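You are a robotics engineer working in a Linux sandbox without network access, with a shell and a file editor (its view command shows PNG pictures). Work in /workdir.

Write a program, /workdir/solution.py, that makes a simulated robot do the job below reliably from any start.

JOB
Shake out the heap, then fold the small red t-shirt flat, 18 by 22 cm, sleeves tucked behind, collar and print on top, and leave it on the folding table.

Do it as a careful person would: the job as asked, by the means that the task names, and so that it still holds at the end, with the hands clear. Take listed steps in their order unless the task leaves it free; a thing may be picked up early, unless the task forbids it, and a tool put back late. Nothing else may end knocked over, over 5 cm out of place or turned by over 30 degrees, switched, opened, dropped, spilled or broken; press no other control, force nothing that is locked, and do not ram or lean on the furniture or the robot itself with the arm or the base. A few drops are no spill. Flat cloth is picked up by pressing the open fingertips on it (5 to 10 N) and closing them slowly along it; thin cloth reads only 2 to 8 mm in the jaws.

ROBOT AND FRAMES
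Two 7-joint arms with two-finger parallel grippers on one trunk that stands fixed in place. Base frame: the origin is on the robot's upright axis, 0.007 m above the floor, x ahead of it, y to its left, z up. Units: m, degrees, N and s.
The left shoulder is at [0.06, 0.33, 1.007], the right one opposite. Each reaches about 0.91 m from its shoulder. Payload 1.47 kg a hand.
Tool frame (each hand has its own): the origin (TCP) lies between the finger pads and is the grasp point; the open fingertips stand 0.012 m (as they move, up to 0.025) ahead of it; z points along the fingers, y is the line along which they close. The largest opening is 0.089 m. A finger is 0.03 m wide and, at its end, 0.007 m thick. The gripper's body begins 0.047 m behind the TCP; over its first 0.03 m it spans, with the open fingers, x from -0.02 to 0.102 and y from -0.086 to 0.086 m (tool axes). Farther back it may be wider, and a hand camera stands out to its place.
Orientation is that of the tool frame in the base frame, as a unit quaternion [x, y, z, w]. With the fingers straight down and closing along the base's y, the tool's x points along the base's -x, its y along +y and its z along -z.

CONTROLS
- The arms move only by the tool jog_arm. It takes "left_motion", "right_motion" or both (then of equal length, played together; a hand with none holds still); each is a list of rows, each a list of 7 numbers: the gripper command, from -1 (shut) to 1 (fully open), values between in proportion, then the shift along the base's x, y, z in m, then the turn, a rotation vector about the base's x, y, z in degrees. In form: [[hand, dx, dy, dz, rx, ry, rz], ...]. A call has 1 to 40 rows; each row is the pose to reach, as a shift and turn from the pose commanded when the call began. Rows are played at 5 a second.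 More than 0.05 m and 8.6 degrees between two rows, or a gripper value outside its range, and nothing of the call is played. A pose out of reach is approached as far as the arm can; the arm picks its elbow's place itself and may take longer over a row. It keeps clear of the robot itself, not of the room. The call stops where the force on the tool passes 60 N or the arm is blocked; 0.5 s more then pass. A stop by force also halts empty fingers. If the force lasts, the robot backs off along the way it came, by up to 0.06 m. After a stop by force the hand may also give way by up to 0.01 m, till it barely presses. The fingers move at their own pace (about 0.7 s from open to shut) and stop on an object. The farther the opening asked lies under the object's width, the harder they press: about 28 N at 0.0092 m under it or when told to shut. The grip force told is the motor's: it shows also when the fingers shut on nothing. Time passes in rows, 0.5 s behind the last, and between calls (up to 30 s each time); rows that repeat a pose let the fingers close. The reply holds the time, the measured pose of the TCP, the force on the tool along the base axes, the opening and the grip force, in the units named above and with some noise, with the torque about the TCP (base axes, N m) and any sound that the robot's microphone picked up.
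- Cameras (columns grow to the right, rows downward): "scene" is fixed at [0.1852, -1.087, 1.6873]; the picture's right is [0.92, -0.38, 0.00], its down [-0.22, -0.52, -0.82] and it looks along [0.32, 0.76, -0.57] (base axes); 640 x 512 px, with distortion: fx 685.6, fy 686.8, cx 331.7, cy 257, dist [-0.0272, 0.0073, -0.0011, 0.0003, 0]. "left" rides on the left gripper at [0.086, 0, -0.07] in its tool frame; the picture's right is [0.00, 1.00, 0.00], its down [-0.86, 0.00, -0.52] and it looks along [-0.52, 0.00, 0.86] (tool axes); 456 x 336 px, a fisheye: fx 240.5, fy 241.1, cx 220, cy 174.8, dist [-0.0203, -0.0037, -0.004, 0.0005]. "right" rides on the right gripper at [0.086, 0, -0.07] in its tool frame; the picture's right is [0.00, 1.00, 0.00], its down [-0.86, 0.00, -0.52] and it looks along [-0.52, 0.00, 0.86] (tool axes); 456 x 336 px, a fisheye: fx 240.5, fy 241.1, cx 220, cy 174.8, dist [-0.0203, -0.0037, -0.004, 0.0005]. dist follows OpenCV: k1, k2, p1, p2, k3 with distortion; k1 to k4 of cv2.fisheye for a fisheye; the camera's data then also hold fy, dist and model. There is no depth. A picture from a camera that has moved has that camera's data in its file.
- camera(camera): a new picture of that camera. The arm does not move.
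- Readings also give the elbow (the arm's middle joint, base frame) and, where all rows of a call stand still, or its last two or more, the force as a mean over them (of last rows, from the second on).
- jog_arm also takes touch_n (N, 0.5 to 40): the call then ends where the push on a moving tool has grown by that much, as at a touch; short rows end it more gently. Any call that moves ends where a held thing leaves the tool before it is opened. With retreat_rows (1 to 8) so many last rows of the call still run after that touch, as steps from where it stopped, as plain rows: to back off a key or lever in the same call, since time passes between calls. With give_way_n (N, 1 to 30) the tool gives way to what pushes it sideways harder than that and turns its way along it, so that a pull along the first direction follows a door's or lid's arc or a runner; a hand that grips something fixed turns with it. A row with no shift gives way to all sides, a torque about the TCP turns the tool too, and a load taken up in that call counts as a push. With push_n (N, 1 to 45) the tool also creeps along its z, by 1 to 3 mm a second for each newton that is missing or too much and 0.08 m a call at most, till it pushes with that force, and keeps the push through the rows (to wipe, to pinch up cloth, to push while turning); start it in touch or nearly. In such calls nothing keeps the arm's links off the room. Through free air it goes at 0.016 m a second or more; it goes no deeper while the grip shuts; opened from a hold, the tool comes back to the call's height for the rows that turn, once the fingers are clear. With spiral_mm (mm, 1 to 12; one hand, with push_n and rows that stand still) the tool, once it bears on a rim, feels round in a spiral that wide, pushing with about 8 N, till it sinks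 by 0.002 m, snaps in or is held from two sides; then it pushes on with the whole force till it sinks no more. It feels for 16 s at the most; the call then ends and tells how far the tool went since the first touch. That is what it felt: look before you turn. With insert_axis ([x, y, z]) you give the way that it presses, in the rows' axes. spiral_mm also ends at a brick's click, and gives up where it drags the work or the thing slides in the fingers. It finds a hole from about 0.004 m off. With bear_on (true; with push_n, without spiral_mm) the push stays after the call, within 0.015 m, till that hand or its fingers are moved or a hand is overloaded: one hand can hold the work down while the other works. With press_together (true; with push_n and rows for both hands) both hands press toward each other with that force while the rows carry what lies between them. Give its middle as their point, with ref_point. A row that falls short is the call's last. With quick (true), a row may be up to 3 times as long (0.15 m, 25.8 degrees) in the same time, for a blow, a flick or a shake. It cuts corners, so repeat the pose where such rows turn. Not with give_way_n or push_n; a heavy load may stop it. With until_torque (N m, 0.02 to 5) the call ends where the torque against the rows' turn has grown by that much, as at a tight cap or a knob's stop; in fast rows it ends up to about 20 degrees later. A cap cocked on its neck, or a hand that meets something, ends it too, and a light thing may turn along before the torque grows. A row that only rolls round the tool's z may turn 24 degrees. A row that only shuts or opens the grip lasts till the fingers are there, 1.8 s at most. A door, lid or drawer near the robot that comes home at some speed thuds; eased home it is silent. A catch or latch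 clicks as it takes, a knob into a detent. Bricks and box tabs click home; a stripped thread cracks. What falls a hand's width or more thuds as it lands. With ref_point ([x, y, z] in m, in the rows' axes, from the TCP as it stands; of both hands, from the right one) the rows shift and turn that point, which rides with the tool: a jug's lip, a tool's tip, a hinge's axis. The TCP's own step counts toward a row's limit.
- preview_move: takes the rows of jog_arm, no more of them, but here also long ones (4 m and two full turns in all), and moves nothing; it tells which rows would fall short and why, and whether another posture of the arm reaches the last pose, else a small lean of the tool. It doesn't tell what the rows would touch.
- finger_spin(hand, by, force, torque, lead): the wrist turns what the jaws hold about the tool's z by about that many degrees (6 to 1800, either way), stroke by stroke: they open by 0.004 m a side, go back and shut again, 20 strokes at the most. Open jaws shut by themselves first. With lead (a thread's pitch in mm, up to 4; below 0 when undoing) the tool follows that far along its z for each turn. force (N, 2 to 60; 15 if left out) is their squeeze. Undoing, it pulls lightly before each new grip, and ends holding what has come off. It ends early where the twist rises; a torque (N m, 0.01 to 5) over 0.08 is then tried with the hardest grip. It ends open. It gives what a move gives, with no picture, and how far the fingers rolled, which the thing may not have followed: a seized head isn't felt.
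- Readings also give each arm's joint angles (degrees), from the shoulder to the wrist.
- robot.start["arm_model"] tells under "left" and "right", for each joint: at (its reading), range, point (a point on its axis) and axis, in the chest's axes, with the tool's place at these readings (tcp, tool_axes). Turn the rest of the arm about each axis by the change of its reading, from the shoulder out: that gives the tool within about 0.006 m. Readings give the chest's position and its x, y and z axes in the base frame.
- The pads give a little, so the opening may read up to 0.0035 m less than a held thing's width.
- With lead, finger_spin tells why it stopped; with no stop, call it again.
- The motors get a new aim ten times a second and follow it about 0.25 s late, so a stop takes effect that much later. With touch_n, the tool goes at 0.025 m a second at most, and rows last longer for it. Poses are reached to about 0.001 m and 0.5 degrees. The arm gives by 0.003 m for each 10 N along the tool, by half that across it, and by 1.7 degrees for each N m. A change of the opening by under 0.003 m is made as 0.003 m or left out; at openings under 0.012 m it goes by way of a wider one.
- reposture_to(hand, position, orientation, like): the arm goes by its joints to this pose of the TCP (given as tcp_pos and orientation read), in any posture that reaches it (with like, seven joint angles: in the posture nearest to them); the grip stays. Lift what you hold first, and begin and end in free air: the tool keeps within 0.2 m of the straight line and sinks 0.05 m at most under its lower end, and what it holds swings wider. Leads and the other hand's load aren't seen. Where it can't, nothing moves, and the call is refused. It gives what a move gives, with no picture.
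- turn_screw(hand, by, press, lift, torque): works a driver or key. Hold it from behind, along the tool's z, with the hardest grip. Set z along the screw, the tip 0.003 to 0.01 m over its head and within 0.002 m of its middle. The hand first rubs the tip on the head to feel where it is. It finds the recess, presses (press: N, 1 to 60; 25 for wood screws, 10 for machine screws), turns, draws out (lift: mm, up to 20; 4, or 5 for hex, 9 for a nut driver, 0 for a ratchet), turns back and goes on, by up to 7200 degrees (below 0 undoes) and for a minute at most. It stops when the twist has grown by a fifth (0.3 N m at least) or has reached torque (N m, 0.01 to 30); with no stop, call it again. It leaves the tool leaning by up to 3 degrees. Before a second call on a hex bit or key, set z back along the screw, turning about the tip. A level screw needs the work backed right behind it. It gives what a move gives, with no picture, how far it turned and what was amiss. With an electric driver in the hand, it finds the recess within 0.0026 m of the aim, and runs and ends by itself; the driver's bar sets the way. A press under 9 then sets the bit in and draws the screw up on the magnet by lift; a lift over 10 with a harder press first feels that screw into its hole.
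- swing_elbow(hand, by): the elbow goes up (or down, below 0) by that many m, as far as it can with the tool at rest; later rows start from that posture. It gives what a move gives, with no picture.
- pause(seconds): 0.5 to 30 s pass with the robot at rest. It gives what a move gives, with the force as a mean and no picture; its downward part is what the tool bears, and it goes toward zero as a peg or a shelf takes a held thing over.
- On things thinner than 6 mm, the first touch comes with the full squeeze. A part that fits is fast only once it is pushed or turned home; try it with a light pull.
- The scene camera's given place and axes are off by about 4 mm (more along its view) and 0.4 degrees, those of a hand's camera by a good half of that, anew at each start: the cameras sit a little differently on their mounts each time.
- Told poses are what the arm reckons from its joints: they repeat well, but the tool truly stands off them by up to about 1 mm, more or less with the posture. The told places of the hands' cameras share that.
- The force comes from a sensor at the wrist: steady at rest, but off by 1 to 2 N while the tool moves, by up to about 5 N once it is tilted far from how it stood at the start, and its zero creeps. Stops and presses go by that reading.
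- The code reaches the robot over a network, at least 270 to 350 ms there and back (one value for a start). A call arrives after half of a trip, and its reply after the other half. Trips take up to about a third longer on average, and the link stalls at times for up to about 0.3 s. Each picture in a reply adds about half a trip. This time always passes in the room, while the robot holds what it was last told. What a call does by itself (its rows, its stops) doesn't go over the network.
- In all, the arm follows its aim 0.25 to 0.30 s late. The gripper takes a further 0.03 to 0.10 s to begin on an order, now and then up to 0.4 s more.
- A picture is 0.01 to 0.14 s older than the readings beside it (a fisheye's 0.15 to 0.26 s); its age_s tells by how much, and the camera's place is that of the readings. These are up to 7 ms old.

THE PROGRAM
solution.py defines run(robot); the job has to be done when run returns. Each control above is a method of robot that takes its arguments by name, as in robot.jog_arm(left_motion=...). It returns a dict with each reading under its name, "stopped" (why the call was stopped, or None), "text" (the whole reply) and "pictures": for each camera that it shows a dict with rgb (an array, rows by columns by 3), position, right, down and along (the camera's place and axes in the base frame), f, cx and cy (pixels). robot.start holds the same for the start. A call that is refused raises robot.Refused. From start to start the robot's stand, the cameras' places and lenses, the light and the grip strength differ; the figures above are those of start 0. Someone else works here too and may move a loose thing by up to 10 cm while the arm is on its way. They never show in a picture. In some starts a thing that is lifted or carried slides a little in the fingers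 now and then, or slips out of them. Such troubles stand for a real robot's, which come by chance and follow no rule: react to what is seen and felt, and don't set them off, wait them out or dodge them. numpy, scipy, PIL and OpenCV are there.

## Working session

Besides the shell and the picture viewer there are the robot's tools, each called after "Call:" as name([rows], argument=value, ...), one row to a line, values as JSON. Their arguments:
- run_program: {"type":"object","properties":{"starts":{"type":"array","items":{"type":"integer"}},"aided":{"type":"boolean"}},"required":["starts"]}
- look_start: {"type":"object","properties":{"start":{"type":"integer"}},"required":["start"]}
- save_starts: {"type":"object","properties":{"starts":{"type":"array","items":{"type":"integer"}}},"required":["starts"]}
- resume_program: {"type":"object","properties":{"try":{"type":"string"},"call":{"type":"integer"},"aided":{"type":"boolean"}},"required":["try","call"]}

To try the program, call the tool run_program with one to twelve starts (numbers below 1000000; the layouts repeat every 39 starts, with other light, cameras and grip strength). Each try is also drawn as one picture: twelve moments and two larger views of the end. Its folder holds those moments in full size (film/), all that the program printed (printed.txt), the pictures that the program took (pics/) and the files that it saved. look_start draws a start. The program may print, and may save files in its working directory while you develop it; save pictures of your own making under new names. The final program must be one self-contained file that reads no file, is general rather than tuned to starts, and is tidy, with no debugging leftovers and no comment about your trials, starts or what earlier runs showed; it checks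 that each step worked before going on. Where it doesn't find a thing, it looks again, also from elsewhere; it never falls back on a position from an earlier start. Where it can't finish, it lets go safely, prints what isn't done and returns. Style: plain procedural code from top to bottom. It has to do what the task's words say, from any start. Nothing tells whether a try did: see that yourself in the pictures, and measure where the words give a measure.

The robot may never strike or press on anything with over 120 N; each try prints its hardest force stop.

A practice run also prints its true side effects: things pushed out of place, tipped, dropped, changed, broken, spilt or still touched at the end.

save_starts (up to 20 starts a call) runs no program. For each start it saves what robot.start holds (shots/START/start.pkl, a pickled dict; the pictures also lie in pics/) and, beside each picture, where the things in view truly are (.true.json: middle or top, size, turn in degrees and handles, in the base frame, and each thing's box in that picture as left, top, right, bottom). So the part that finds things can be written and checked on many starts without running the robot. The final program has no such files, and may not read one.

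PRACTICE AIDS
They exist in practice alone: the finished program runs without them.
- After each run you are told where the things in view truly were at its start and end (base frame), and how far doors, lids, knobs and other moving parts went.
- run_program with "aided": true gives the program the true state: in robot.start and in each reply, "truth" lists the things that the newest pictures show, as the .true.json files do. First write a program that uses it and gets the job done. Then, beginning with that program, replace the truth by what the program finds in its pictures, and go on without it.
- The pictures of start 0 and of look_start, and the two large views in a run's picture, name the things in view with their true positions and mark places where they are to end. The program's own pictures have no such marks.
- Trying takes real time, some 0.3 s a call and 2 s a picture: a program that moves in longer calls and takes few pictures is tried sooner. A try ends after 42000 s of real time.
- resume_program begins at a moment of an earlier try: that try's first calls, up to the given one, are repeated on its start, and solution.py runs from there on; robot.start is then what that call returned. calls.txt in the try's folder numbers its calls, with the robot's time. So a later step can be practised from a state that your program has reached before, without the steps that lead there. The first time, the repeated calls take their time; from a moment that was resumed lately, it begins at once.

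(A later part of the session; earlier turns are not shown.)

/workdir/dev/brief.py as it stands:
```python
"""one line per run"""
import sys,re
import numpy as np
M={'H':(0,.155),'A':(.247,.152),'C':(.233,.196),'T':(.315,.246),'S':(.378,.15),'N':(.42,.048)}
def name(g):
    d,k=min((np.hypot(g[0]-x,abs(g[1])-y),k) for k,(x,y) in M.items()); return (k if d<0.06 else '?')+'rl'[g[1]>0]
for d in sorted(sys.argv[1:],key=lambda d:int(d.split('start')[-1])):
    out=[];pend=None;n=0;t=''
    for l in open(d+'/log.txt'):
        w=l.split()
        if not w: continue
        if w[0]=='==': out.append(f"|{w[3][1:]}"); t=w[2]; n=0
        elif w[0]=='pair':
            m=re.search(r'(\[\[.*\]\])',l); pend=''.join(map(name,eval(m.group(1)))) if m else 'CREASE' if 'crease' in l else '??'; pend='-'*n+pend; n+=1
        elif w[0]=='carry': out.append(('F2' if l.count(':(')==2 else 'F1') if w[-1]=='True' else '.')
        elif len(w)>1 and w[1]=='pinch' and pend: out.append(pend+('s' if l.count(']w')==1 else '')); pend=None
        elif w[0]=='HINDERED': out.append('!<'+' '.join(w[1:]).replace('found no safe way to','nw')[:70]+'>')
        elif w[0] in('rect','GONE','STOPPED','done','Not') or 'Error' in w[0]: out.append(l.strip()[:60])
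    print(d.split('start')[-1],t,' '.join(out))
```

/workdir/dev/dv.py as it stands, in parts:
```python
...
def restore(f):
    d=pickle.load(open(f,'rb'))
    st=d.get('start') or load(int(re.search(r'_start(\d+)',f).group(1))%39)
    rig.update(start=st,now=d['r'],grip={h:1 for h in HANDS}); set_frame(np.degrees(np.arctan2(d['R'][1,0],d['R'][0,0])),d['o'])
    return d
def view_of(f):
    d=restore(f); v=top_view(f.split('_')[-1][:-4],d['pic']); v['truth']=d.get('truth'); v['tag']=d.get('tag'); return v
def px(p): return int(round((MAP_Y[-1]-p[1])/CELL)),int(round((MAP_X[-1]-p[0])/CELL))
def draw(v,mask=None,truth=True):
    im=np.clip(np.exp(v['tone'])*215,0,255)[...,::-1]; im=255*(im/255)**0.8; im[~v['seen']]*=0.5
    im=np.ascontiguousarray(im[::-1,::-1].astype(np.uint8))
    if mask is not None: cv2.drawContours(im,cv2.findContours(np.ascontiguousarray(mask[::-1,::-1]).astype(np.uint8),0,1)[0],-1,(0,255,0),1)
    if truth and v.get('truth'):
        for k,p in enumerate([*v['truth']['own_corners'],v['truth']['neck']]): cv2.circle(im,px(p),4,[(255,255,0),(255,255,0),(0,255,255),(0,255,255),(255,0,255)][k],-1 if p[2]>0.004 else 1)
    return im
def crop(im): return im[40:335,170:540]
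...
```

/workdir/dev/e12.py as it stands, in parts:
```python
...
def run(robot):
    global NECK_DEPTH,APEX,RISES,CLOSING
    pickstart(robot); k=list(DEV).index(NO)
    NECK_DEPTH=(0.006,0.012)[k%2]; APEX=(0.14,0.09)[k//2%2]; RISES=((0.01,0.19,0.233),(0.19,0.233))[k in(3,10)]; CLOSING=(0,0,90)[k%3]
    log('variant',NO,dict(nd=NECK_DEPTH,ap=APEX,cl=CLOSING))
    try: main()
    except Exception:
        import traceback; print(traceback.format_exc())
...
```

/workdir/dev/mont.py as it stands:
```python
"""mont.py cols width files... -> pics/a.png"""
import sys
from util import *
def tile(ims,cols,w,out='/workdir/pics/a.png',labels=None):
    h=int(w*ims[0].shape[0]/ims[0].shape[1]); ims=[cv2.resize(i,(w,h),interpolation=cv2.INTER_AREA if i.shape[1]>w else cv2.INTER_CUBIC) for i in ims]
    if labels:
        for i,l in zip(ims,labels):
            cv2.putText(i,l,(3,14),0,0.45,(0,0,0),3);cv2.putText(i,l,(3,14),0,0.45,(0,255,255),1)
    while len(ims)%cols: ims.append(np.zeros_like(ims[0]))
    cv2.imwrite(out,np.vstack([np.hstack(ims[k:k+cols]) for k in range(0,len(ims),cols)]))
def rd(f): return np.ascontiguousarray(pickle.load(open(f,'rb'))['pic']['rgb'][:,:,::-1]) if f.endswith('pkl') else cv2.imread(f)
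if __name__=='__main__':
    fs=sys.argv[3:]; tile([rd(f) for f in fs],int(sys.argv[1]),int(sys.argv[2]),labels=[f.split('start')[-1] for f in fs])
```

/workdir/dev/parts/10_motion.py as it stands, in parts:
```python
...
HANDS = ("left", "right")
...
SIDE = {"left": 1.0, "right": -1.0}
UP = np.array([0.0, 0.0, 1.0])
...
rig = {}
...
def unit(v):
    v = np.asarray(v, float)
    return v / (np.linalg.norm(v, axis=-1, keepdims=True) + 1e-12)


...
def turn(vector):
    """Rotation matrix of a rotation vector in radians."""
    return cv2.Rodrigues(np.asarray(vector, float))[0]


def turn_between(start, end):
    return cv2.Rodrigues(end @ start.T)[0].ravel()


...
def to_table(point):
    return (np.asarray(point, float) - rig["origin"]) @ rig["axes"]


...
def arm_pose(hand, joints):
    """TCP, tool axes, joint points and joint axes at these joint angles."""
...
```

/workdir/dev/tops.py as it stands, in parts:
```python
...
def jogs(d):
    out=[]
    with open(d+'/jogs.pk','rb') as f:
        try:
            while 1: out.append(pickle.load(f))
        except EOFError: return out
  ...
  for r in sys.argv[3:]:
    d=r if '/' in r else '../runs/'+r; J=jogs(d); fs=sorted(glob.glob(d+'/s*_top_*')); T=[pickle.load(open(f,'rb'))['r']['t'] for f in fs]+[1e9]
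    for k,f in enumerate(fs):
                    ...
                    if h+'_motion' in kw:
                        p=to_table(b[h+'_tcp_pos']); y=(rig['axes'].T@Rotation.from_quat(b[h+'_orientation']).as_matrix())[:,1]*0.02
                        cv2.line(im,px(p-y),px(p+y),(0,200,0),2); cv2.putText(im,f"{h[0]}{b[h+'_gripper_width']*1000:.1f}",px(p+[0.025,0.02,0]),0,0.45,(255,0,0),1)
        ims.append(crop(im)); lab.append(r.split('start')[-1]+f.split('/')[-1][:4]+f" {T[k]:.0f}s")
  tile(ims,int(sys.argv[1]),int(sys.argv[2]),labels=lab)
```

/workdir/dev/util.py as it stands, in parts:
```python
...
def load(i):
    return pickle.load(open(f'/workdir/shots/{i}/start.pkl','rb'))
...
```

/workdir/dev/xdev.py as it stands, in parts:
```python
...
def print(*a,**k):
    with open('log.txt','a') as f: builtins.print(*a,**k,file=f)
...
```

View /workdir/pics/a.png

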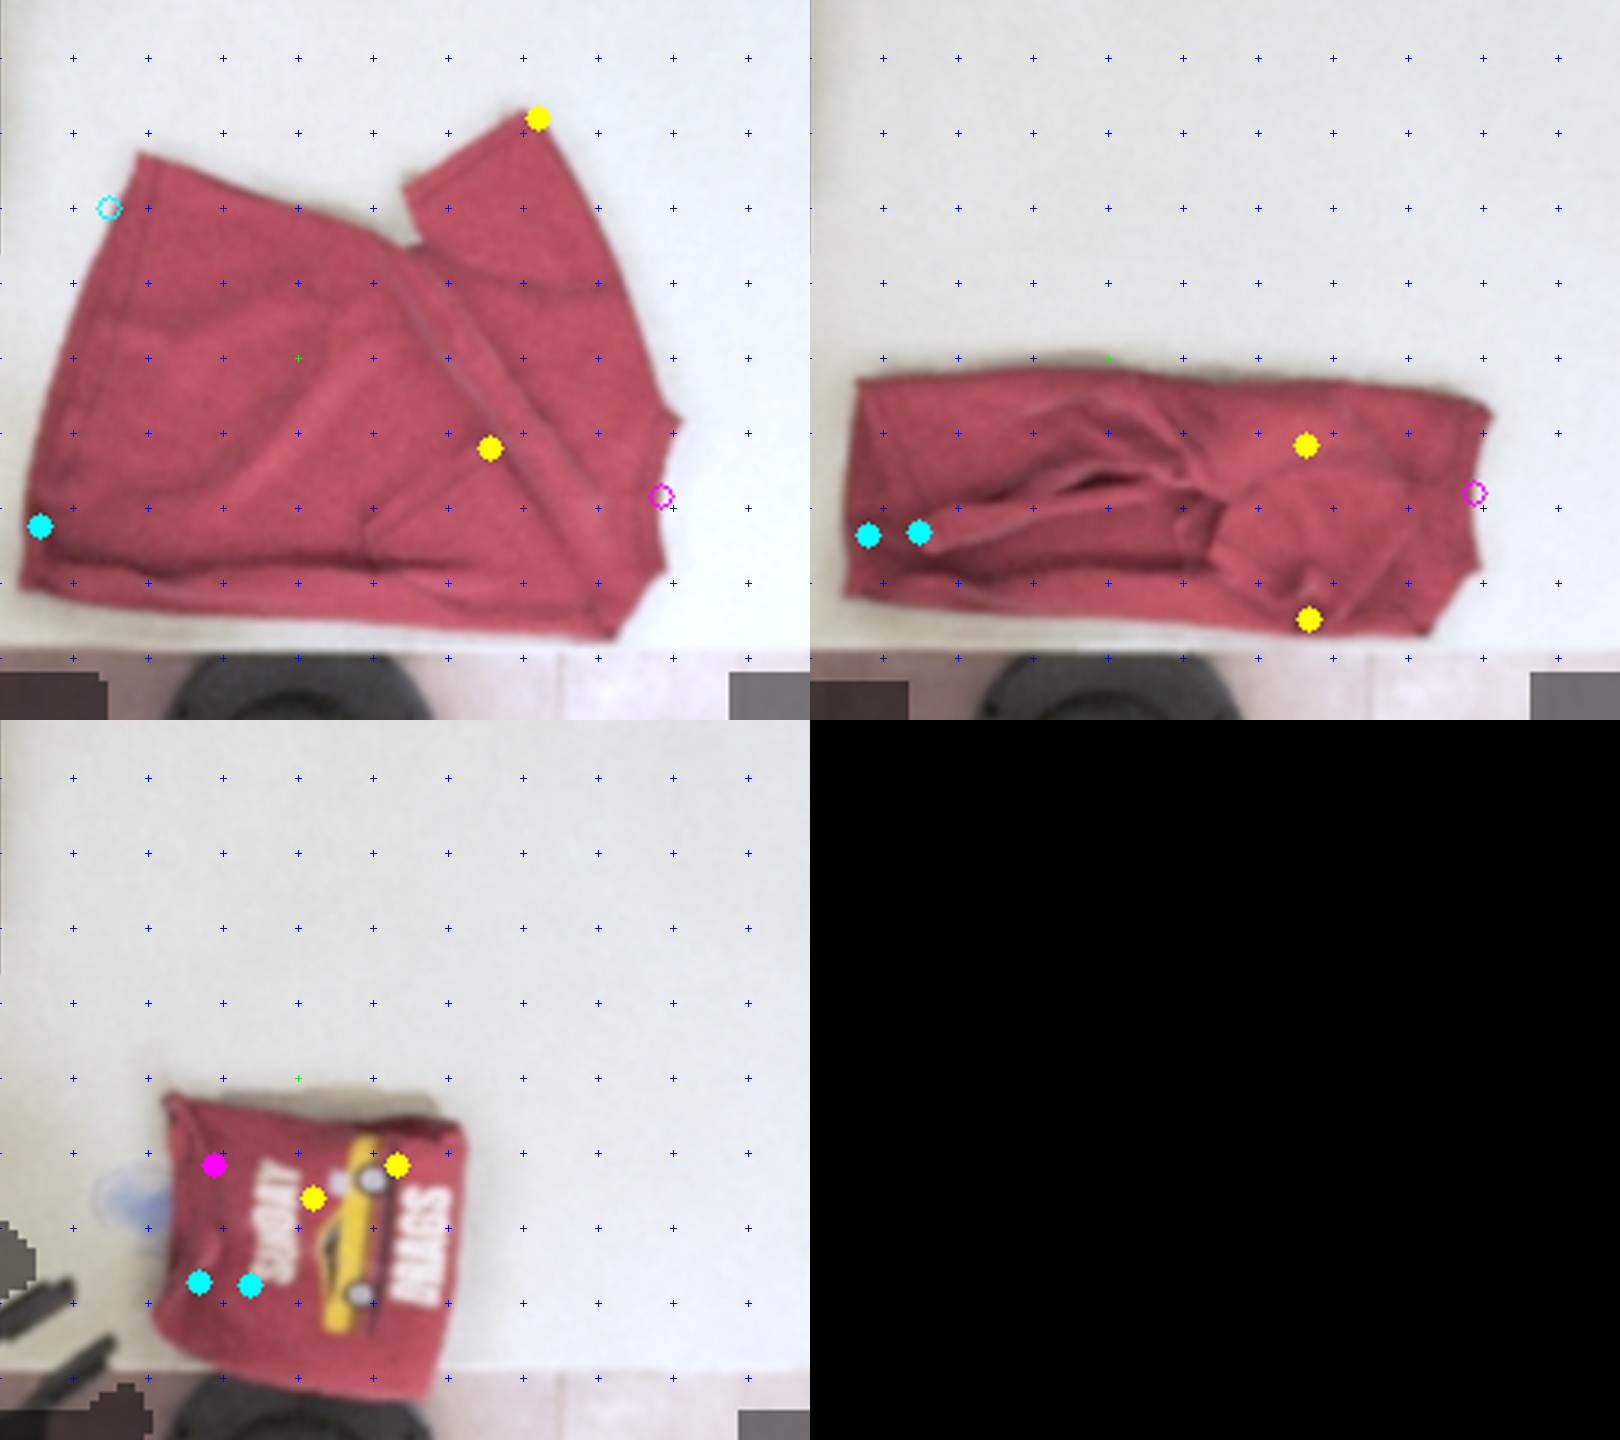

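View /workdir/runs/017_start0/film.png

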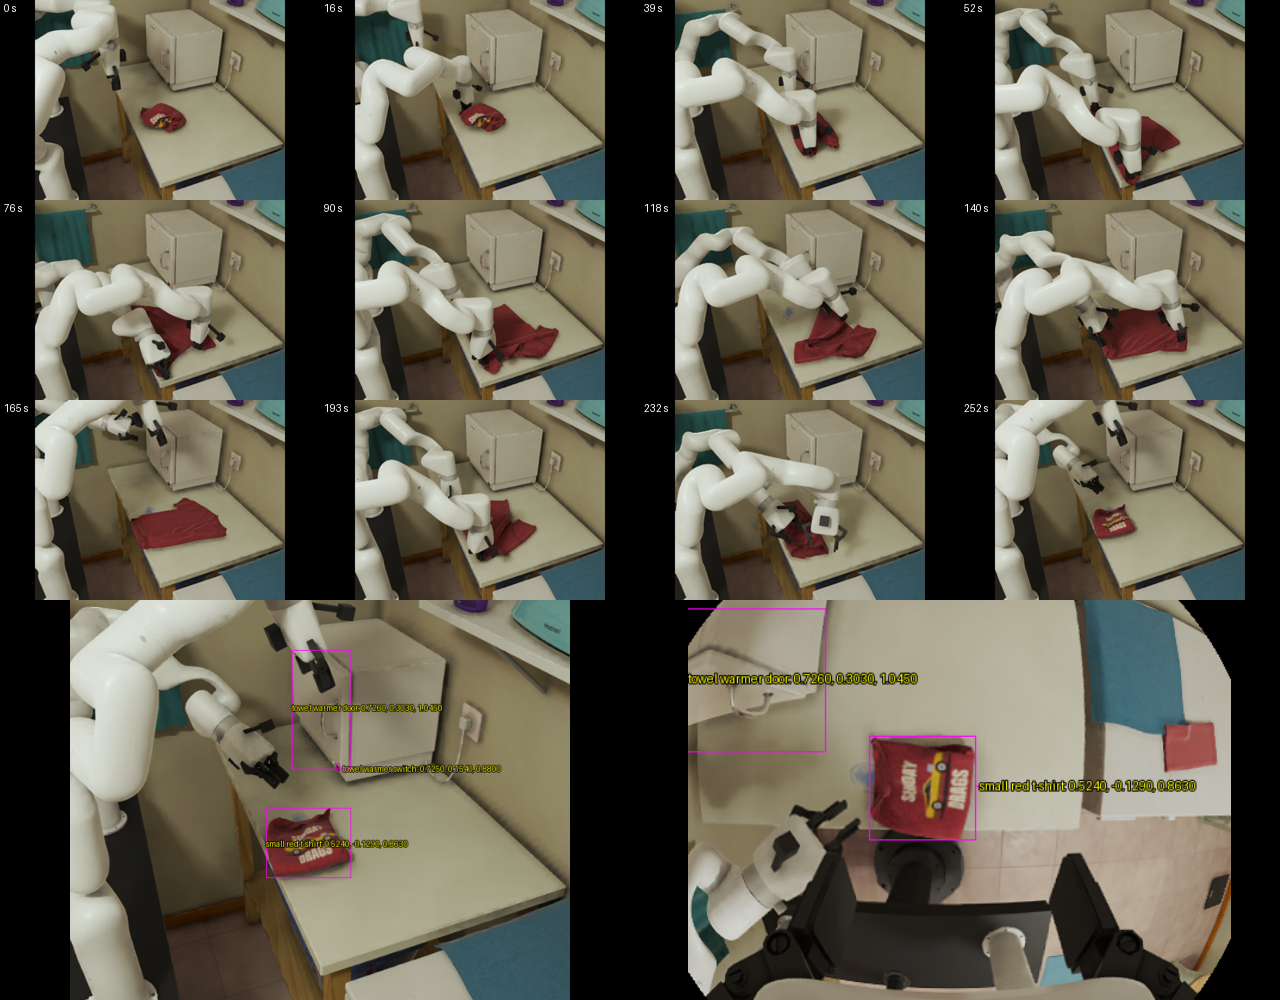

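```bash
cd /workdir/dev; python3 tops.py 9 215 017_start6 017_start7 017_start8 017_start11 017_start10
```

```text
(no output)
```

View /workdir/pics/a.png

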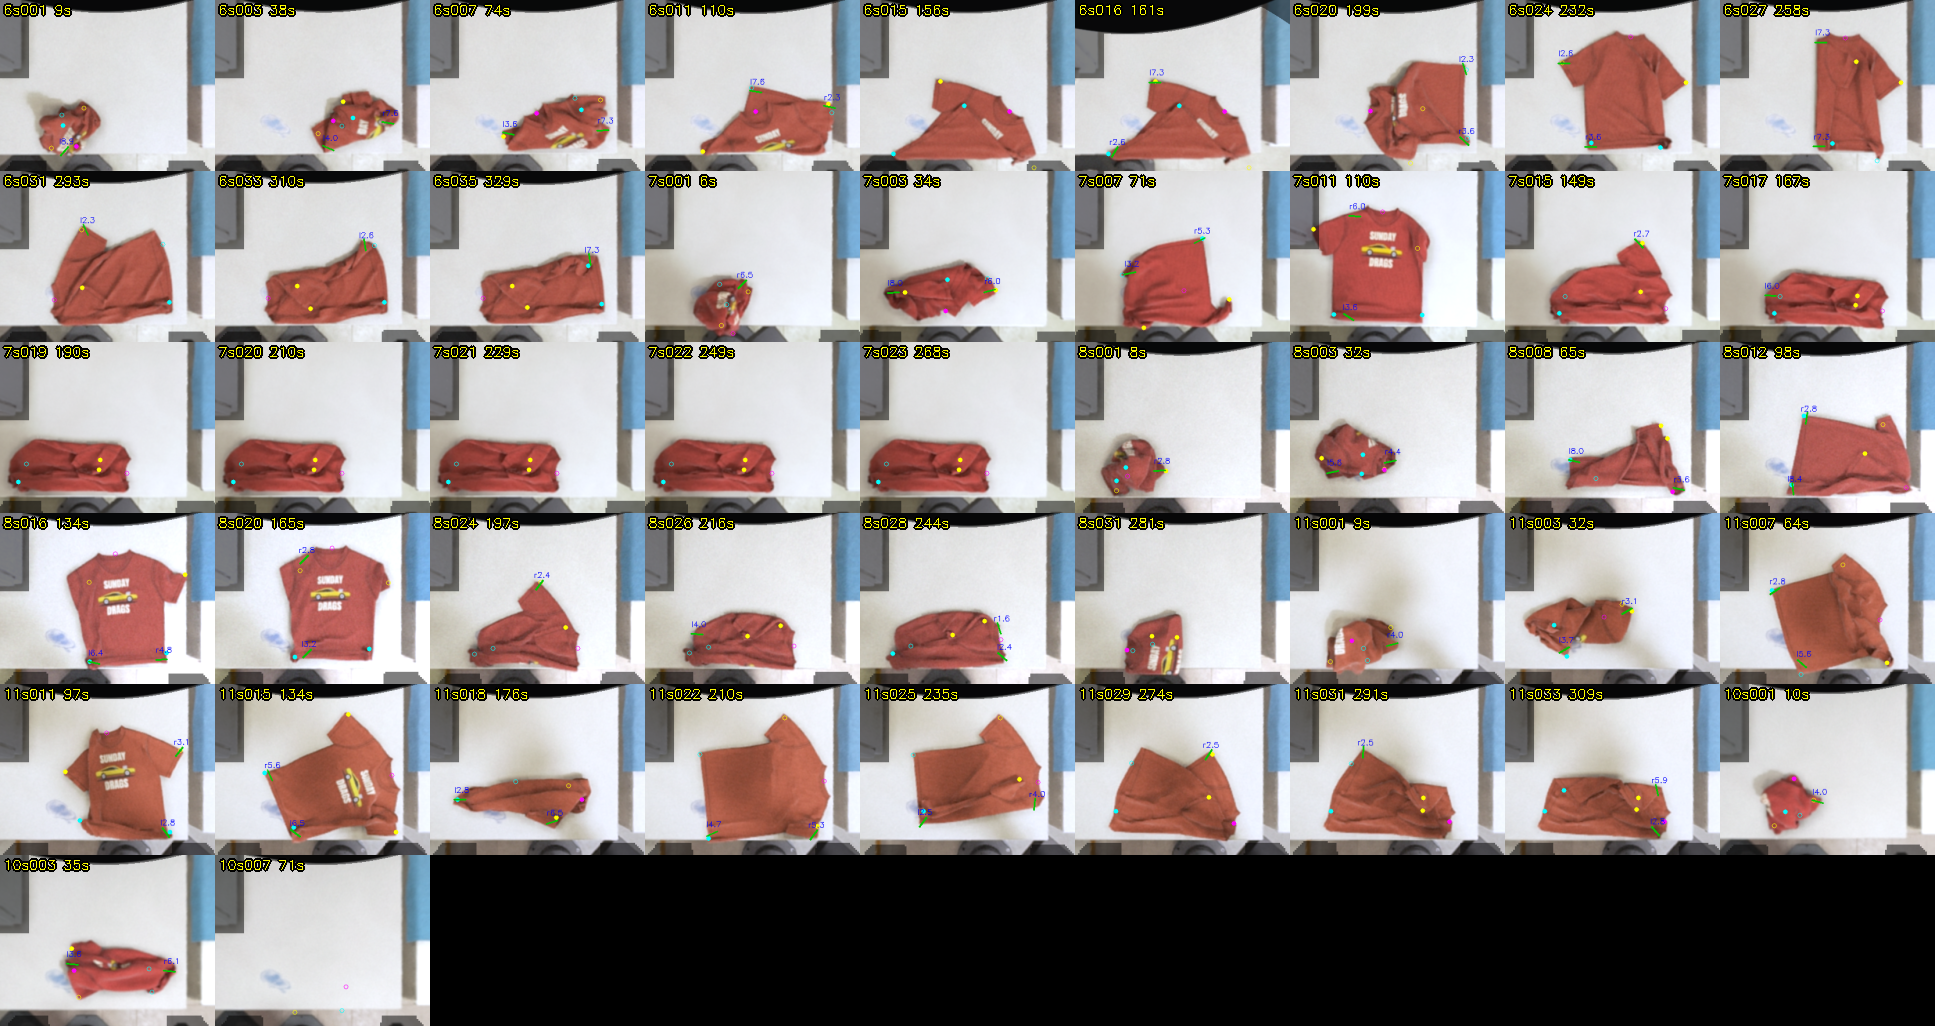

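```bash
cd /workdir/dev; tail -12 ../runs/017_start10/log.txt; grep -h -B3 -A3 "leant" ../runs/017_start8/log.txt | cut -c1-260; grep -h -B4 "STOPPED" ../runs/017_start{1,2,11}/log.txt | cut -c1-200; ls -d ../runs/* | sed 's/_start.*//' | uniq -c | tr '\n' ' '; python3 brief.py ../runs/016_start* ../runs/015_start* 2>&1 | cut -c1-230
```

```text
   side 1 [17, 4, 2, 1, 8, 31] 1.348
   side -1 [190, 170, 161, 106, 72, 146] None
   pair -1.194 [-0.033, 0.053] [-0.057, -0.286] None
50s/916 pinch l[-0.038, 0.049, 0.029]w3.6 r[-0.062, -0.284, 0.036]w6.1
54s/1061 stretch l[-0.111, 0.128, 0.425]w3.2 r[-0.112, -0.246, 0.423]w5.8
58s/1147 stretch l[-0.111, 0.134, 0.424]w3.2 r[-0.112, -0.246, 0.432]w5.8
   laid 0.380 [0.15, 0.0] ([-0.16, -0.11] 0.000)
67s/1358 let_go l[-0.178, 0.077, 0.159]w28.4 r[-0.179, -0.304, 0.151]w28.1
  reposture left [-1.8, 1.2, 28.5, 60.0, -24.6, 108.9, 60.5] [ 14.   1.  12.  60. -24. 108.  60.] 69.3
    -> [-1.9, 1.2, 28.4, 60.3, -24.5, 108.7, 60.5] 70.7 None
== s007 71s 0.31
GONE
   ease 0.700 ((-132 42) (18 30))
272s/2817 let_go l[-0.173, 0.103, 0.036]w28.0 r[-0.075, 0.114, 0.038]w27.6
  STOPPED stopped in row 5 (left hand): the arm was blocked (forearm on something outside); the commanded pose is now the measured one
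  > the left forearm leant on something, up to 174 N
   HINDERED was stopped trying to look at the table (arms [-0.084, 0.083, 0.109])
  reposture left [-82.7, 21.5, 135.2, 125.4, -36.3, 54.3, 26.1] [ 16. -30.   1. 124.   0.  86.  -0.] 274.6
    -> [15.2, -30.2, 0.9, 124.0, 0.6, 86.3, -0.4] 278.9 None
   side -1 [3, 2, 3, 7, 2, 5] 2.156
   pair 0 ([0.034, 0.067] [0.068, -0.31]) crease
235s/2577 pinch l[0.035, 0.062, 0.03]w2.0 r[0.072, -0.311, 0.027]w5.6
240s/2623 stretch l[-0.11, 0.15, 0.421]w2.0 r[-0.11, -0.267, 0.423]w4.8
  STOPPED stopped in row 5 (right hand): the held thing left the tool; the commanded pose is now the measured one
--
   pair 2.566 [-0.184, -0.281] [0.039, -0.302] [[0.234, 0.128], [0.01, 0.149]]
   pair 2.961 [-0.184, -0.003] [0.075, -0.05] [[0.234, -0.151], [-0.026, -0.103]]
   pair 2.904 [-0.184, -0.003] [0.064, -0.03] [[0.234, -0.151], [-0.015, -0.123]]
167s/2192 pinch l[-0.18, -0.006, 0.036]w10.8 r[0.064, -0.031, 0.029]w7.9
  STOPPED stopped in row 5 (right hand): the held thing left the tool; the commanded pose is now the measured one
--
   side -1 [22, 26, 24, 9, 5, 11] 1.558
   pair 1.372 [-0.184, 0.02] [0.023, 0.107] [[0.03, 0.107], [0.007, -0.116]]
150s/1924 pinch l[-0.175, 0.023, 0.031]w6.5 r[0.025, 0.11, 0.028]w5.6
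156s/1990 stretch l[-0.113, 0.082, 0.424]w5.3 r[-0.108, -0.207, 0.424]w3.1
  STOPPED stopped in row 2 (left hand): the held thing left the tool; the commanded pose is now the measured one
      1 ../runs/002       1 ../runs/004       3 ../runs/005       1 ../runs/006       1 ../runs/007       1 ../runs/008      12 ../runs/009       1 ../runs/010      12 ../runs/011       1 ../runs/012       1 ../runs/013       1 ../runs/014      12 ../runs/015      12 ../runs/016      12 ../runs/017 0 248s |.21 |.42 ?? !<did not get the shirt onto the table (left room [0.04, 0.157, 0.208])> |.39 ?? !<did not get the shirt onto the table (left room [0.08, 0.214, 0.284])> |.44 NrTr |.73 CrHr |.76 HrHl |.91 -HlSls |.92
0  KeyError: 't'
1 244s |.22 |.39 ?? |.67 NrTr |.85 -AlHl |.81 NlTr |.81 -SlHl |.73 TrHr |.7
1  KeyError: 't'
2 266s |.2 |.34 ?? |.66 ?lTrs |.84 ClHl |.68 ?lHr |.74 F2 |.61 F2 |.42 F1 |.22 rect [0.2, 0.2] |.24 rect [0.198, 0.2]
2  KeyError: 't'
3 244s |.22 |.36 ?? |.68 TlHl |.85 HrHl |.75 ---NrHr |.77 HlHr |.71 Tl?l STOPPED stopped in row 3 (left hand): the held thing left th !<lost hold of the cloth (left room [0.023, 0.142, 0.125])> |.25
3  KeyError: 't'
4 301s |.22 |.45 NrTl |.77 ClHls |.89 HlHr |.9 F2 |.76 F2 |.56 F1 |.52 F1 |.5 F1 |.52 F1 |.51 F1 |.3 rect [0.243, 0.22]
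4  KeyError: 't'
5 258s |.19 |.35 ?? |.65 TrHr |.86 TlHl |.87 Hr?l |.8 NrHr |.71 -TlNr |.81
5  KeyError: 't'
6 282s |.18 |.27 ?? |.38 ?? |.44 NrTl |.73 -HrNr |.61 HlHr |.86 F2 |.65 F2 |.52 F1
6  KeyError: 't'
7 253s |.19 |.26 ?? !<did not get the shirt onto the table (right room [-0.07, 0.18, 0.045])> |.37 ?? |.57 ?rTr |.54 ?rTl |.58 ---ArNl !<lost hold of the cloth (arms [-0.184, -0.147, 0.064])> |.57 ---?rNr |.4
7  KeyError: 't'
8 240s |.2 |.31 -?? !<did not get the shirt onto the table (left room [0.145, 0.095, 0.316])> |.39 ?? |.94 NlHl |.67 ?lHrs |.58 ?? |.66 NlTr |.76
8  KeyError: 't'
9 266s |.21 |.45 ?? !<did not get the shirt onto the table (left room [0.011, 0.159, 0.208])> |.42 ?? |.66 HlHr |.89 . F2 |.69 F2 STOPPED stopped in row 6 (left hand): the arm was blocked; t !<was stopped trying to look at the tab
9  KeyError: 't'
10 292s |.18 |.4 ?? |.56 Hl?l |.52 TlSrs |.75 HrCr |.76 HlHr |.82 F2 |.7 F2 |.55 F1 |.31 rect [0.208, 0.245]
10  KeyError: 't'
11 290s |.22 |.33 ?? |.51 |.51 HlTl |.75 SlTrs |.73 ClHl |.62 ?lHr |.84 F1 |.7 F1 |.6 F1 |.56 F1
11  KeyError: 't'
```

```bash
cd /workdir/dev; cat > last.py <<'E'
"""last.py n cols width run... : the last n top views"""
from dv import *
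from tops import jogs
ims=[];lab=[]
for r in sys.argv[4:]:
    d=r if '/' in r else '../runs/'+r; J=jogs(d); fs=sorted(glob.glob(d+'/s*_top_*')); T=[pickle.load(open(f,'rb'))['r']['t'] for f in fs]+[1e9]
    K=[k for k in range(len(fs)) if not(k and T[k]-T[k-1]<4.5)][-int(sys.argv[1]):]
    for k in K:
        f=fs[k]; v=view_of(f); im=draw(v,None); nxt=[t for t in T if t>T[k]+4.5][0]
        for a,kw,b in J:
            if 'push_n' in kw and T[k]<b['t']<nxt:
                for h in HANDS:
                    if h+'_motion' in kw:
                        p=to_table(b[h+'_tcp_pos']); y=(rig['axes'].T@Rotation.from_quat(b[h+'_orientation']).as_matrix())[:,1]*0.02
                        cv2.line(im,px(p-y),px(p+y),(0,200,0),1); cv2.putText(im,f"{h[0]}{b[h+'_gripper_width']*1000:.1f}",px(p+[0.025,0.02,0]),0,0.4,(255,0,0),1)
        ims.append(crop(im)); lab.append(r.split('start')[-1]+f.split('/')[-1][:4]+f" {T[k]:.0f}s")
tile(ims,int(sys.argv[2]),int(sys.argv[3]),labels=lab)
E
python3 last.py 5 5 380 016_start2 016_start6 016_start10 016_start4; cat dv.py
```

```text
"""dev helpers that load the solution's parts"""
import sys,re
from util import *
import util
from mont import tile
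for f in sorted(glob.glob('/workdir/dev/parts/*.py')): exec(compile(open(f).read(),f,'exec'))
def restore(f):
    d=pickle.load(open(f,'rb'))
    st=d.get('start') or load(int(re.search(r'_start(\d+)',f).group(1))%39)
    rig.update(start=st,now=d['r'],grip={h:1 for h in HANDS}); set_frame(np.degrees(np.arctan2(d['R'][1,0],d['R'][0,0])),d['o'])
    return d
def view_of(f):
    d=restore(f); v=top_view(f.split('_')[-1][:-4],d['pic']); v['truth']=d.get('truth'); v['tag']=d.get('tag'); return v
def px(p): return int(round((MAP_Y[-1]-p[1])/CELL)),int(round((MAP_X[-1]-p[0])/CELL))
def draw(v,mask=None,truth=True):
    im=np.clip(np.exp(v['tone'])*215,0,255)[...,::-1]; im=255*(im/255)**0.8; im[~v['seen']]*=0.5
    im=np.ascontiguousarray(im[::-1,::-1].astype(np.uint8))
    if mask is not None: cv2.drawContours(im,cv2.findContours(np.ascontiguousarray(mask[::-1,::-1]).astype(np.uint8),0,1)[0],-1,(0,255,0),1)
    if truth and v.get('truth'):
        for k,p in enumerate([*v['truth']['own_corners'],v['truth']['neck']]): cv2.circle(im,px(p),4,[(255,255,0),(255,255,0),(0,255,255),(0,255,255),(255,0,255)][k],-1 if p[2]>0.004 else 1)
    return im
def crop(im): return im[40:335,170:540]
if __name__=='__main__':
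    ims=[];fs=sys.argv[3:]
    for f in fs:
        v=view_of(f); ims.append(crop(draw(v,shirt_cells(v))))
    tile(ims,int(sys.argv[1]),int(sys.argv[2]),labels=[f.split('start')[-1][:-4] for f in fs])
```

View /workdir/pics/a.png

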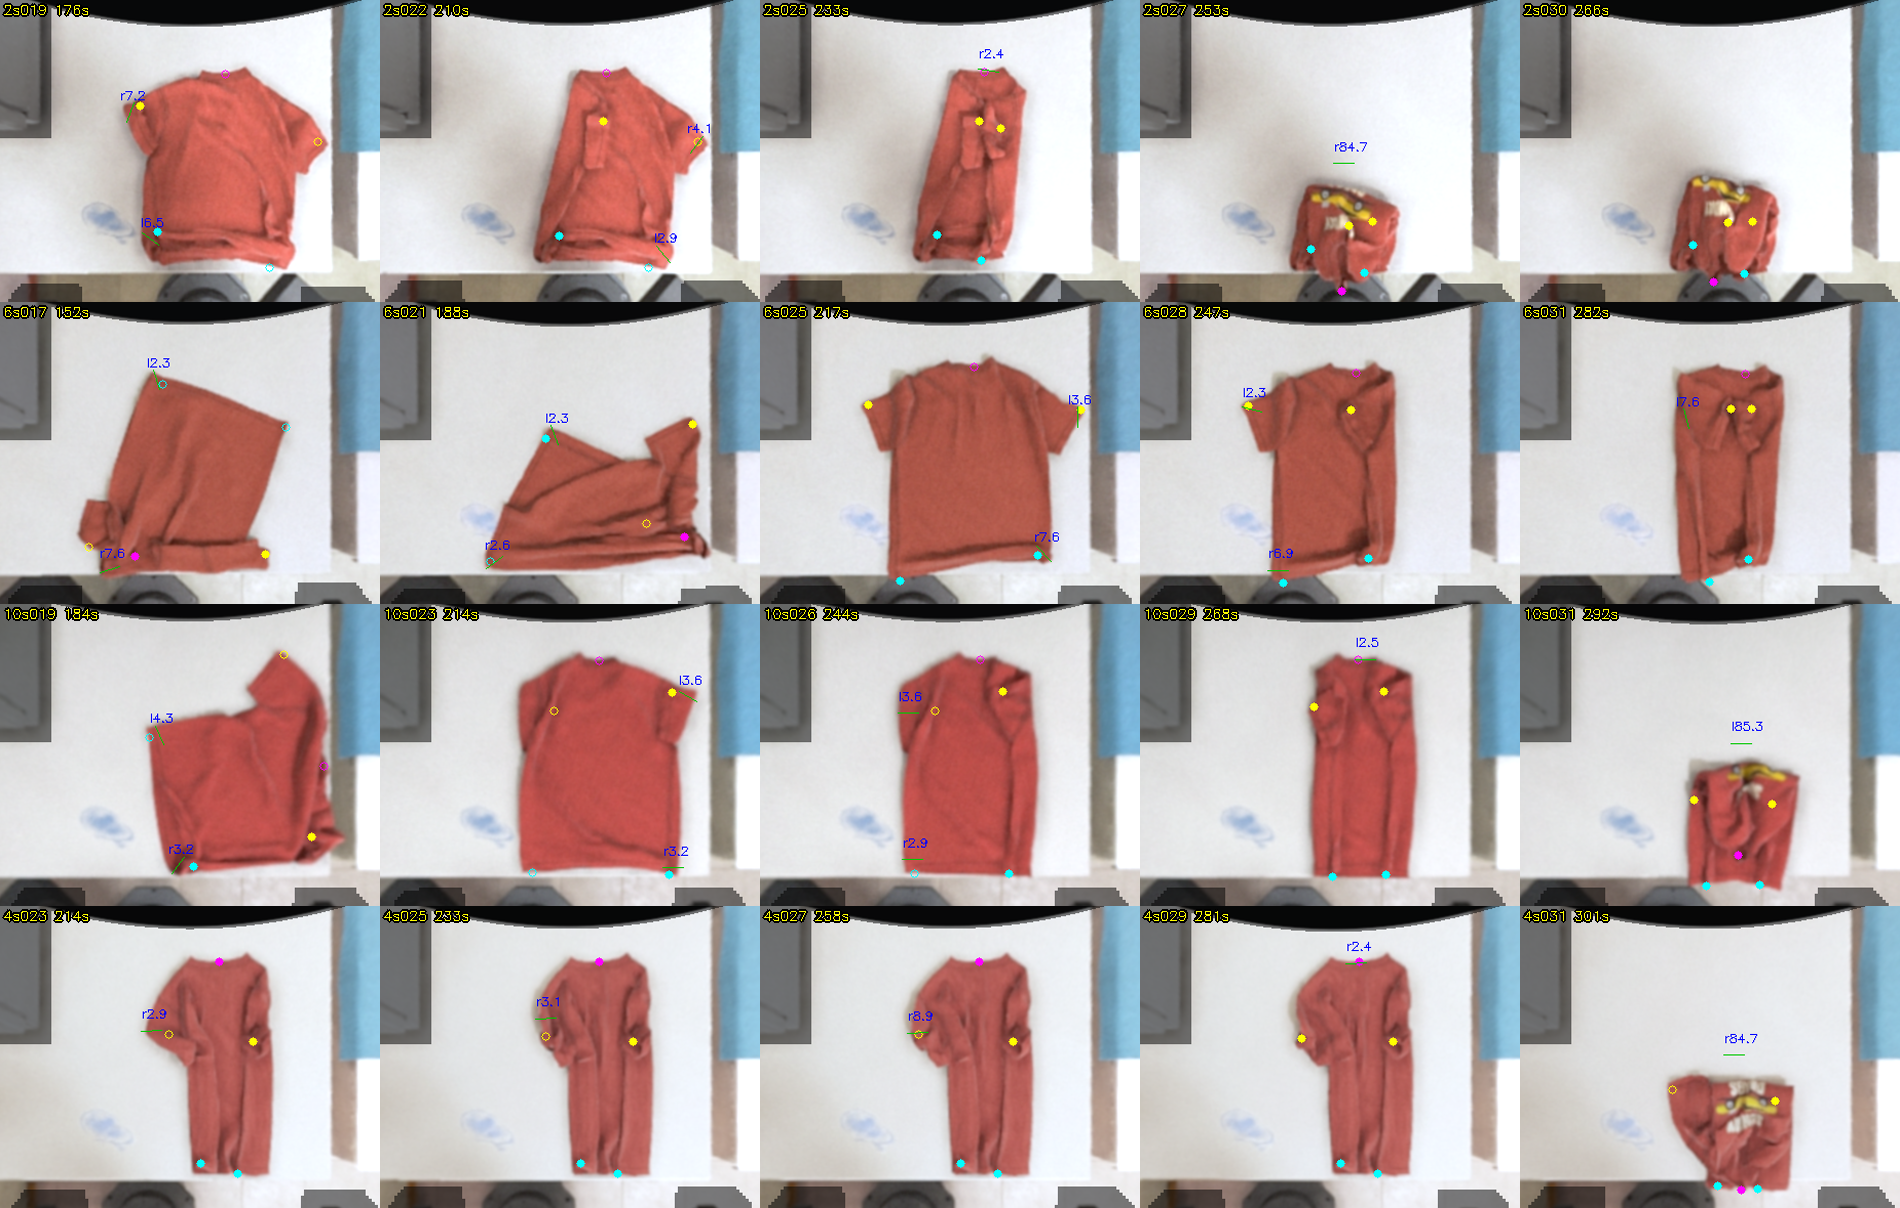

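```bash
cd /workdir/dev; cat t16.py; python3 t16.py 017_start8 left 250 276 | cut -c1-200 | tail -60; grep -h -A2 STOPPED ../runs/017_start9/log.txt | cut -c1-200
```

```text
from tops import *
d='../runs/'+sys.argv[1]; restore(sorted(glob.glob(d+'/s*top*'))[0]); h=sys.argv[2]
for a,kw,b in jogs(d):
    if float(sys.argv[3])<b['t']<float(sys.argv[4]) and h+'_motion' in kw:
        q=np.array(b[h+'_joint angles']); B=arm_balls(h,q)
        # predicted
        p=np.array(a[h+'_joint angles']); P=to_table(a[h+'_tcp_pos']); M=rig['axes'].T@Rotation.from_quat(a[h+'_orientation']).as_matrix()
        n=int(re.search(r'row (\d+)',b['stopped']).group(1)) if b['stopped'] else 99
        for r in kw[h+'_motion'][:n]:
            if p is not None: p=follow(h,p,P+np.array(r[1:4])@rig['axes'],turn(np.radians(r[4:])@rig['axes'])@M)
        print(b['t'],len(kw[h+'_motion']),q.round(),'pred',None if p is None else p.round(),to_table(b[h+'_tcp_pos']).round(2),'elb',to_table(b[h+'_elbow']).round(2),'gap %.3f'%room_gap(B),bool(b['stopped']))
255.7 8 [ 40.  40.  28.  79. -52.  30.  46.] pred [ 38.  41.  31.  78. -54.  31.  47.] [-0.17 -0.18  0.12] elb [-0.45  0.3   0.35] gap 0.085 False
258.5 4 [ 44.  49.  22.  74. -56.  25.  51.] pred [ 44.  49.  21.  75. -56.  24.  51.] [-0.16 -0.19  0.05] elb [-0.44  0.27  0.31] gap 0.065 False
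263.2 11 [ 45.  50.  20.  74. -58.  22.  54.] pred [ 46.  49.  20.  75. -54.  24.  50.] [-0.16 -0.19  0.03] elb [-0.44  0.27  0.3 ] gap 0.050 False
269.1 25 [ 13.  14.  27. 140. -11. -16.   2.] pred [  4.  14.  39. 140.   6. -15. -14.] [-0.17  0.1   0.04] elb [-0.51  0.41  0.43] gap 0.053 False
272.0 4 [ 12.  14.  27. 140. -11. -15.   2.] pred [ 13.  14.  26. 140. -12. -16.   2.] [-0.17  0.1   0.04] elb [-0.51  0.41  0.43] gap 0.052 False
274.6 9 [-83.  22. 135. 125. -36.  54.  26.] pred [-10. -27.  30. 108.  18.  76. -14.] [-0.24  0.16  0.19] elb [-0.58  0.52  0.44] gap -0.026 True
  STOPPED stopped in row 5 (left hand): the arm was blocked; the commanded pose is now the measured one
   HINDERED was stopped trying to look at the table (arms [-0.126, 0.01, 0.17])
312s/3128 let_go r[-0.035, 0.062, 0.17]w28.3
```

```bash
cd /workdir/dev; cat > t25.py <<'E'
from tops import *
import sys
def swivel(h,q):
    tcp,tool,P,A=arm_pose(h,q); s,e,w=P[0],P[3],P[4]
    u=unit(w-s); v=unit(e-s-((e-s)@u)*u); up=unit(UP-u[2]*u); return np.degrees(np.arctan2(np.cross(up,v)@u,up@v))
def free(hand,joints,point,tool):
    joints = joints * [1, 1, 0.97, 1, 1, 1, 1]
    for _ in range(15):
        tcp, now, points, axes = arm_pose(hand, joints)
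        error = np.concatenate([point - tcp, 0.3 * turn_between(now, tool)])
        if error @ error < 0.001 ** 2: break
        jacobian = np.vstack([np.cross(axes, tcp - points).T, 0.3 * axes.T])
        joints = joints + np.degrees(jacobian.T @ np.linalg.solve(jacobian @ jacobian.T + 1e-4 * np.eye(6), error))
    return joints
if __name__=='__main__':
  D=[];N=0
  for d in sorted(glob.glob('../runs/01[67]_start*')):
    dd=restore(sorted(glob.glob(d+'/s*top*'))[0])
    for a,kw,b in jogs(d):
      for h in HANDS:
        if h+'_motion' in kw and 'push_n' not in kw and 'touch_n' not in kw:
            q=np.array(b[h+'_joint angles']); p=p0=np.array(a[h+'_joint angles']); P=to_table(a[h+'_tcp_pos']); M=rig['axes'].T@Rotation.from_quat(a[h+'_orientation']).as_matrix()
            n=int(re.search(r'row (\d+)',b['stopped']).group(1)) if b['stopped'] else 99
            path=[(P+np.array(r[1:4])@rig['axes'],turn(np.radians(r[4:])@rig['axes'])@M) for r in kw[h+'_motion'][:n]]
            for x in path: p=free(h,p,*x)
            D.append(dict(run=d,h=h,arm=rig[h],q0=p0,q1=q,path=path,stopped=b['stopped'],dt=b['t']-a['t'],t=b['t'],quick=kw.get('quick')))
            if abs(p-q)[:3].max()>22: print(d[8:],h[0],b['t'],len(path),p0.round().astype(int),'->',q.round().astype(int),'pred',p.round().astype(int),'sw %.0f %.0f %.0f'%(swivel(h,p0),swivel(h,q),swivel(h,p)),'STOP' if b['stopped'] else '')
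  pickle.dump(D,open('/tmp/moves.pk','wb')); print(len(D))
E
python3 t25.py | cut -c1-190
```

```text
016_start10 l 263.2 6 [-147  -54  125   54    8   85   48] -> [-86  -2 109  61 -21 108  59] pred [-75  -9  87  61 -11 106  53] sw 44 4 18 
016_start10 l 271.5 8 [-117   -1  142   61  -23  108   60] -> [-148  -44  129   77   18   48   31] pred [-30  41  44  74 -57  61  67] sw 1 34 -29 
016_start11 l 186.9 10 [ -2  26  60  75 -42  32 -14] -> [  9  42  41  91 -54  25  -2] pred [-98 -47 130  90  64  30 -76] sw -27 -26 34 
016_start3 r 195.3 10 [ -4  26  65  76 -45  35 -14] -> [  7  43  45  92 -57  28  -3] pred [-103  -40  140   93   51   25  -72] sw 29 29 -25 
016_start6 l 244.4 7 [-50  13  27 107  46  51 -92] -> [-91 -17  80  60   4 107  41] pred [-60   6  82  58 -27 112  59] sw -6 33 -11 
016_start9 l 205.6 6 [ 28  34  32  98 -30   0  23] -> [-81  20 134 128 -24  51  29] pred [-25 -39  36 125  28  83 -19] sw -18 -18 35 STOP
016_start9 l 208.3 8 [-81  20 134 128 -24  51  29] -> [-79  20 133 120 -20  53  21] pred [  9 -29  14 125   9  79  -3] sw -18 -19 11 STOP
016_start9 l 211.0 7 [-79  20 133 120 -20  53  21] -> [-76  21 133 115 -22  55  23] pred [-13 -32  37 120  25  75 -13] sw -19 -21 29 STOP
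016_start9 l 213.9 8 [-76  21 133 115 -22  55  23] -> [-76  23 136 119 -24  66  23] pred [-17 -39  33 122  20  92 -22] sw -21 -21 35 STOP
017_start0 l 156.0 5 [ 43  34   4 113 -33 -21  53] -> [ 77  33 -50  93 -96 -38 134] pred [  2  25  47 115 -49  -2  60] sw -2 26 -18 
017_start2 l 137.4 10 [  9  26  61  79 -43  34  -1] -> [ 23  49  41  85 -64  23  15] pred [ 39  42  18  89 -35  13  -1] sw -27 -30 -12 
017_start4 r 179.0 11 [ 19  32 -10  88   7  60 -48] -> [ 64  12 -59 150 -24 -24 -18] pred [ 32   6 -21 151   0 -22 -42] sw -6 -10 -2 
017_start4 r 185.9 6 [ 63  12 -58 150 -24 -24 -18] -> [ 134    8 -126   69    2   96   13] pred [ 48  -4 -28  68 -10  97  21] sw -10 -13 4 
017_start6 r 254.5 8 [ 4 54 64 73 -3 57  4] -> [-84  43 143 122 -24  94  27] pred [-21 -43  38 122  25  94 -28] sw 49 43 -44 
017_start8 l 274.6 5 [ 12  14  27 140 -11 -15   2] -> [-83  22 135 125 -36  54  26] pred [-10 -27  30 108  18  76 -14] sw -6 -19 23 STOP
017_start8 r 274.6 5 [ 43  53 -14  53 -10 100 -66] -> [ 43  11 -20  90   0  77 -32] pred [ 41 -15 -18 105  -7  62   5] sw -11 -4 7 STOP
017_start9 l 310.4 5 [-26  28  71 110   7  30 -54] -> [  0  14  46 106  -7  29  -3] pred [ -7 -14  38 109  13  53  -4] sw -28 -11 12 STOP
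2577
```

```bash
cd /workdir/dev; cat > t26.py <<'E'
from t25 import *
D=pickle.load(open('/tmp/moves.pk','rb'))
rows=[]
for m in D:
    h=m['h']; rig[h]=m['arm']
    if m['stopped']: continue
    p=m['q0']
    for x in m['path']: p=free(h,p,*x)
    rows.append((swivel(h,m['q0']),swivel(h,m['q1']),swivel(h,p),len(m['path']),m['dt'],SIDE[h],*m['q0'],*m['q1']))
X=np.array(rows); np.save('/tmp/sw.npy',X)
print(len(X),'rms const',np.std(X[:,1]-X[:,0]),'rms minnorm',np.std(X[:,1]-X[:,2]),'zero',np.sqrt(np.mean(X[:,1]**2)))
print('pct |sw|',np.percentile(abs(X[:,1]),[50,75,90,97,99]))
for lo,hi in((0,2),(2,5),(5,10),(10,20),(20,60)):
    k=(abs(X[:,0])>=lo)&(abs(X[:,0])<hi); s=np.sign(X[k,0]); print(lo,hi,k.sum(),'real',np.percentile(s*(X[k,1]-X[k,0]),[5,25,50,75,95]).round(1),'minnorm',np.percentile(s*(X[k,2]-X[k,0]),[5,25,50,75,95]).round(1))
k=np.argsort(-abs(X[:,1]-X[:,0]))[:25]
for x in X[k]: print(x[:4].round().astype(int),x[5],x[6:13].round().astype(int),x[13:].round().astype(int))
print(rig['left']['range'])
E
python3 t26.py
```

```text
2567 rms const 12.337836521673832 rms minnorm 3.2237855243881848 zero 13.663811948957608
pct |sw| [ 6.11474997 13.07078854 21.44948154 34.12152594 46.18777958]
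0 2 645 real [-11.5  -2.6  -0.1   1.4  10. ] minnorm [-11.   -2.5  -0.1   1.2   9.5]
2 5 502 real [-13.8  -4.6  -0.8   1.1   8.7] minnorm [-13.9  -4.4  -0.7   1.2   7.7]
5 10 573 real [-19.3  -6.7  -1.2   0.3   5.2] minnorm [-19.7  -6.6  -1.2   0.8   5.2]
10 20 549 real [-37.2 -13.5  -2.7   0.1   3.9] minnorm [-39.2 -13.7  -2.9   0.3   5.1]
20 60 286 real [-49.1 -20.   -4.1   0.    6.5] minnorm [-54.8 -20.8  -5.5  -0.4   5.8]
[ 38 -41 -42   7] -1.0 [ 4 45 57 81  9 53 -1] [-32 -42  36 122  23  93 -26]
[ 36 -39 -39   7] 1.0 [-17 -40  34 124  21  90 -23] [ 18  52  52  69  -1  53 -66]
[-57  13  15   8] 1.0 [ 27 -40 -16  87 -33  96  24] [ 43  24 -33 108  23  32 -16]
[ 33 -35 -38   6] -1.0 [ 0 41 54 84 16 53 -4] [-31 -39  33 122  20  92 -22]
[-32  36  37   7] 1.0 [ 14  39  54  87 -53  34   6] [-17 -40  33 124  21  90 -23]
[-55  12  14   8] 1.0 [ 25 -39 -16  87 -31  96  23] [ 41  24 -31 108  21  31 -14]
[ 28 -36 -37   6] -1.0 [  0  33  56  91 -44  38 -13] [-26 -40  34 125  21  90 -24]
[-39  25  25   7] -1.0 [-56 -43  23 114  16 106 146] [-27 -30 -25 106 -13 102  15]
[-39  25  25   7] -1.0 [-56 -43  23 114  16 106 146] [-27 -30 -25 106 -13 102  15]
[-60   2   2   6] 1.0 [ 59 -57 -46 135 -27 103  33] [ 59   2 -46  59 -18 109  54]
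[-26  33  39   6] 1.0 [  1  32  52  90 -41  37 -13] [-19 -39  32 125  20  89 -21]
[ 16 -41 -43   7] 1.0 [ 34  22 -46 111  19  55  18] [ 33 -41 -19 102 -24  94  60]
[ 22 -34 -34   8] 1.0 [ -6 -34  24 125  13  87 -15] [ 37  48  46  70 -15  50 -38]
[ 18 -37 -30  18] -1.0 [ 38 -19 -68 143  -4  42 -78] [ 31  59 -44  52  17  88 -46]
[  1 -54 -52   7] 1.0 [-12  -2  45 145 -40  85 153] [ 25 -39 -16  87 -32  96  23]
[ -2 -57 -55   8] 1.0 [ -8   4  28 134 -26  91 160] [ 27 -39 -16  86 -33  96  24]
[-16  36  40   6] -1.0 [ 74  25 -38  95  26  34 -24] [ 74 -39 -33 122 -21  92  23]
[-22  29  30   7] -1.0 [-14 -34  24 123  13  89 -14] [ 23  36  52  83 -25  60 -12]
[-22  29  33   6] 1.0 [ 17  26  53  94 -33  40  26] [ -2 -37  29 123  17  90 -18]
[  1 -50 -53   7] 1.0 [ 53   1 -40  59 -18 109  54] [ 54 -59 -36 150 -30  85  50]
[-21  29  30   6] 1.0 [ 18  26  50  96 -32  38 -54] [ -1 -36  28 123  16  90 -18]
[ 24 -25 -27  10] 1.0 [  6  39 -39  84  26  66 -61] [  4 -41 -10 104 -12  94  71]
[-21  27  30   7] -1.0 [ -9 -34  22 123  12  89 -14] [ 22  41  41  68 -40  73  61]
[ 20 -28 -28   7] 1.0 [  3 -34  21 125  12  87 -12] [ 34  47  39  66  -9  52 -42]
[ -5 -53 -53   7] 1.0 [ 55  -6 -42 137  -6  48  44] [ 50 -43 -24 101 -31  97  22]
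[[-175.  175.]
 [-116.  118.]
 [-175.  175.]
 [  -3.  181.]
 [-175.  175.]
 [ -95.  178.]
 [-175.  175.]]
```

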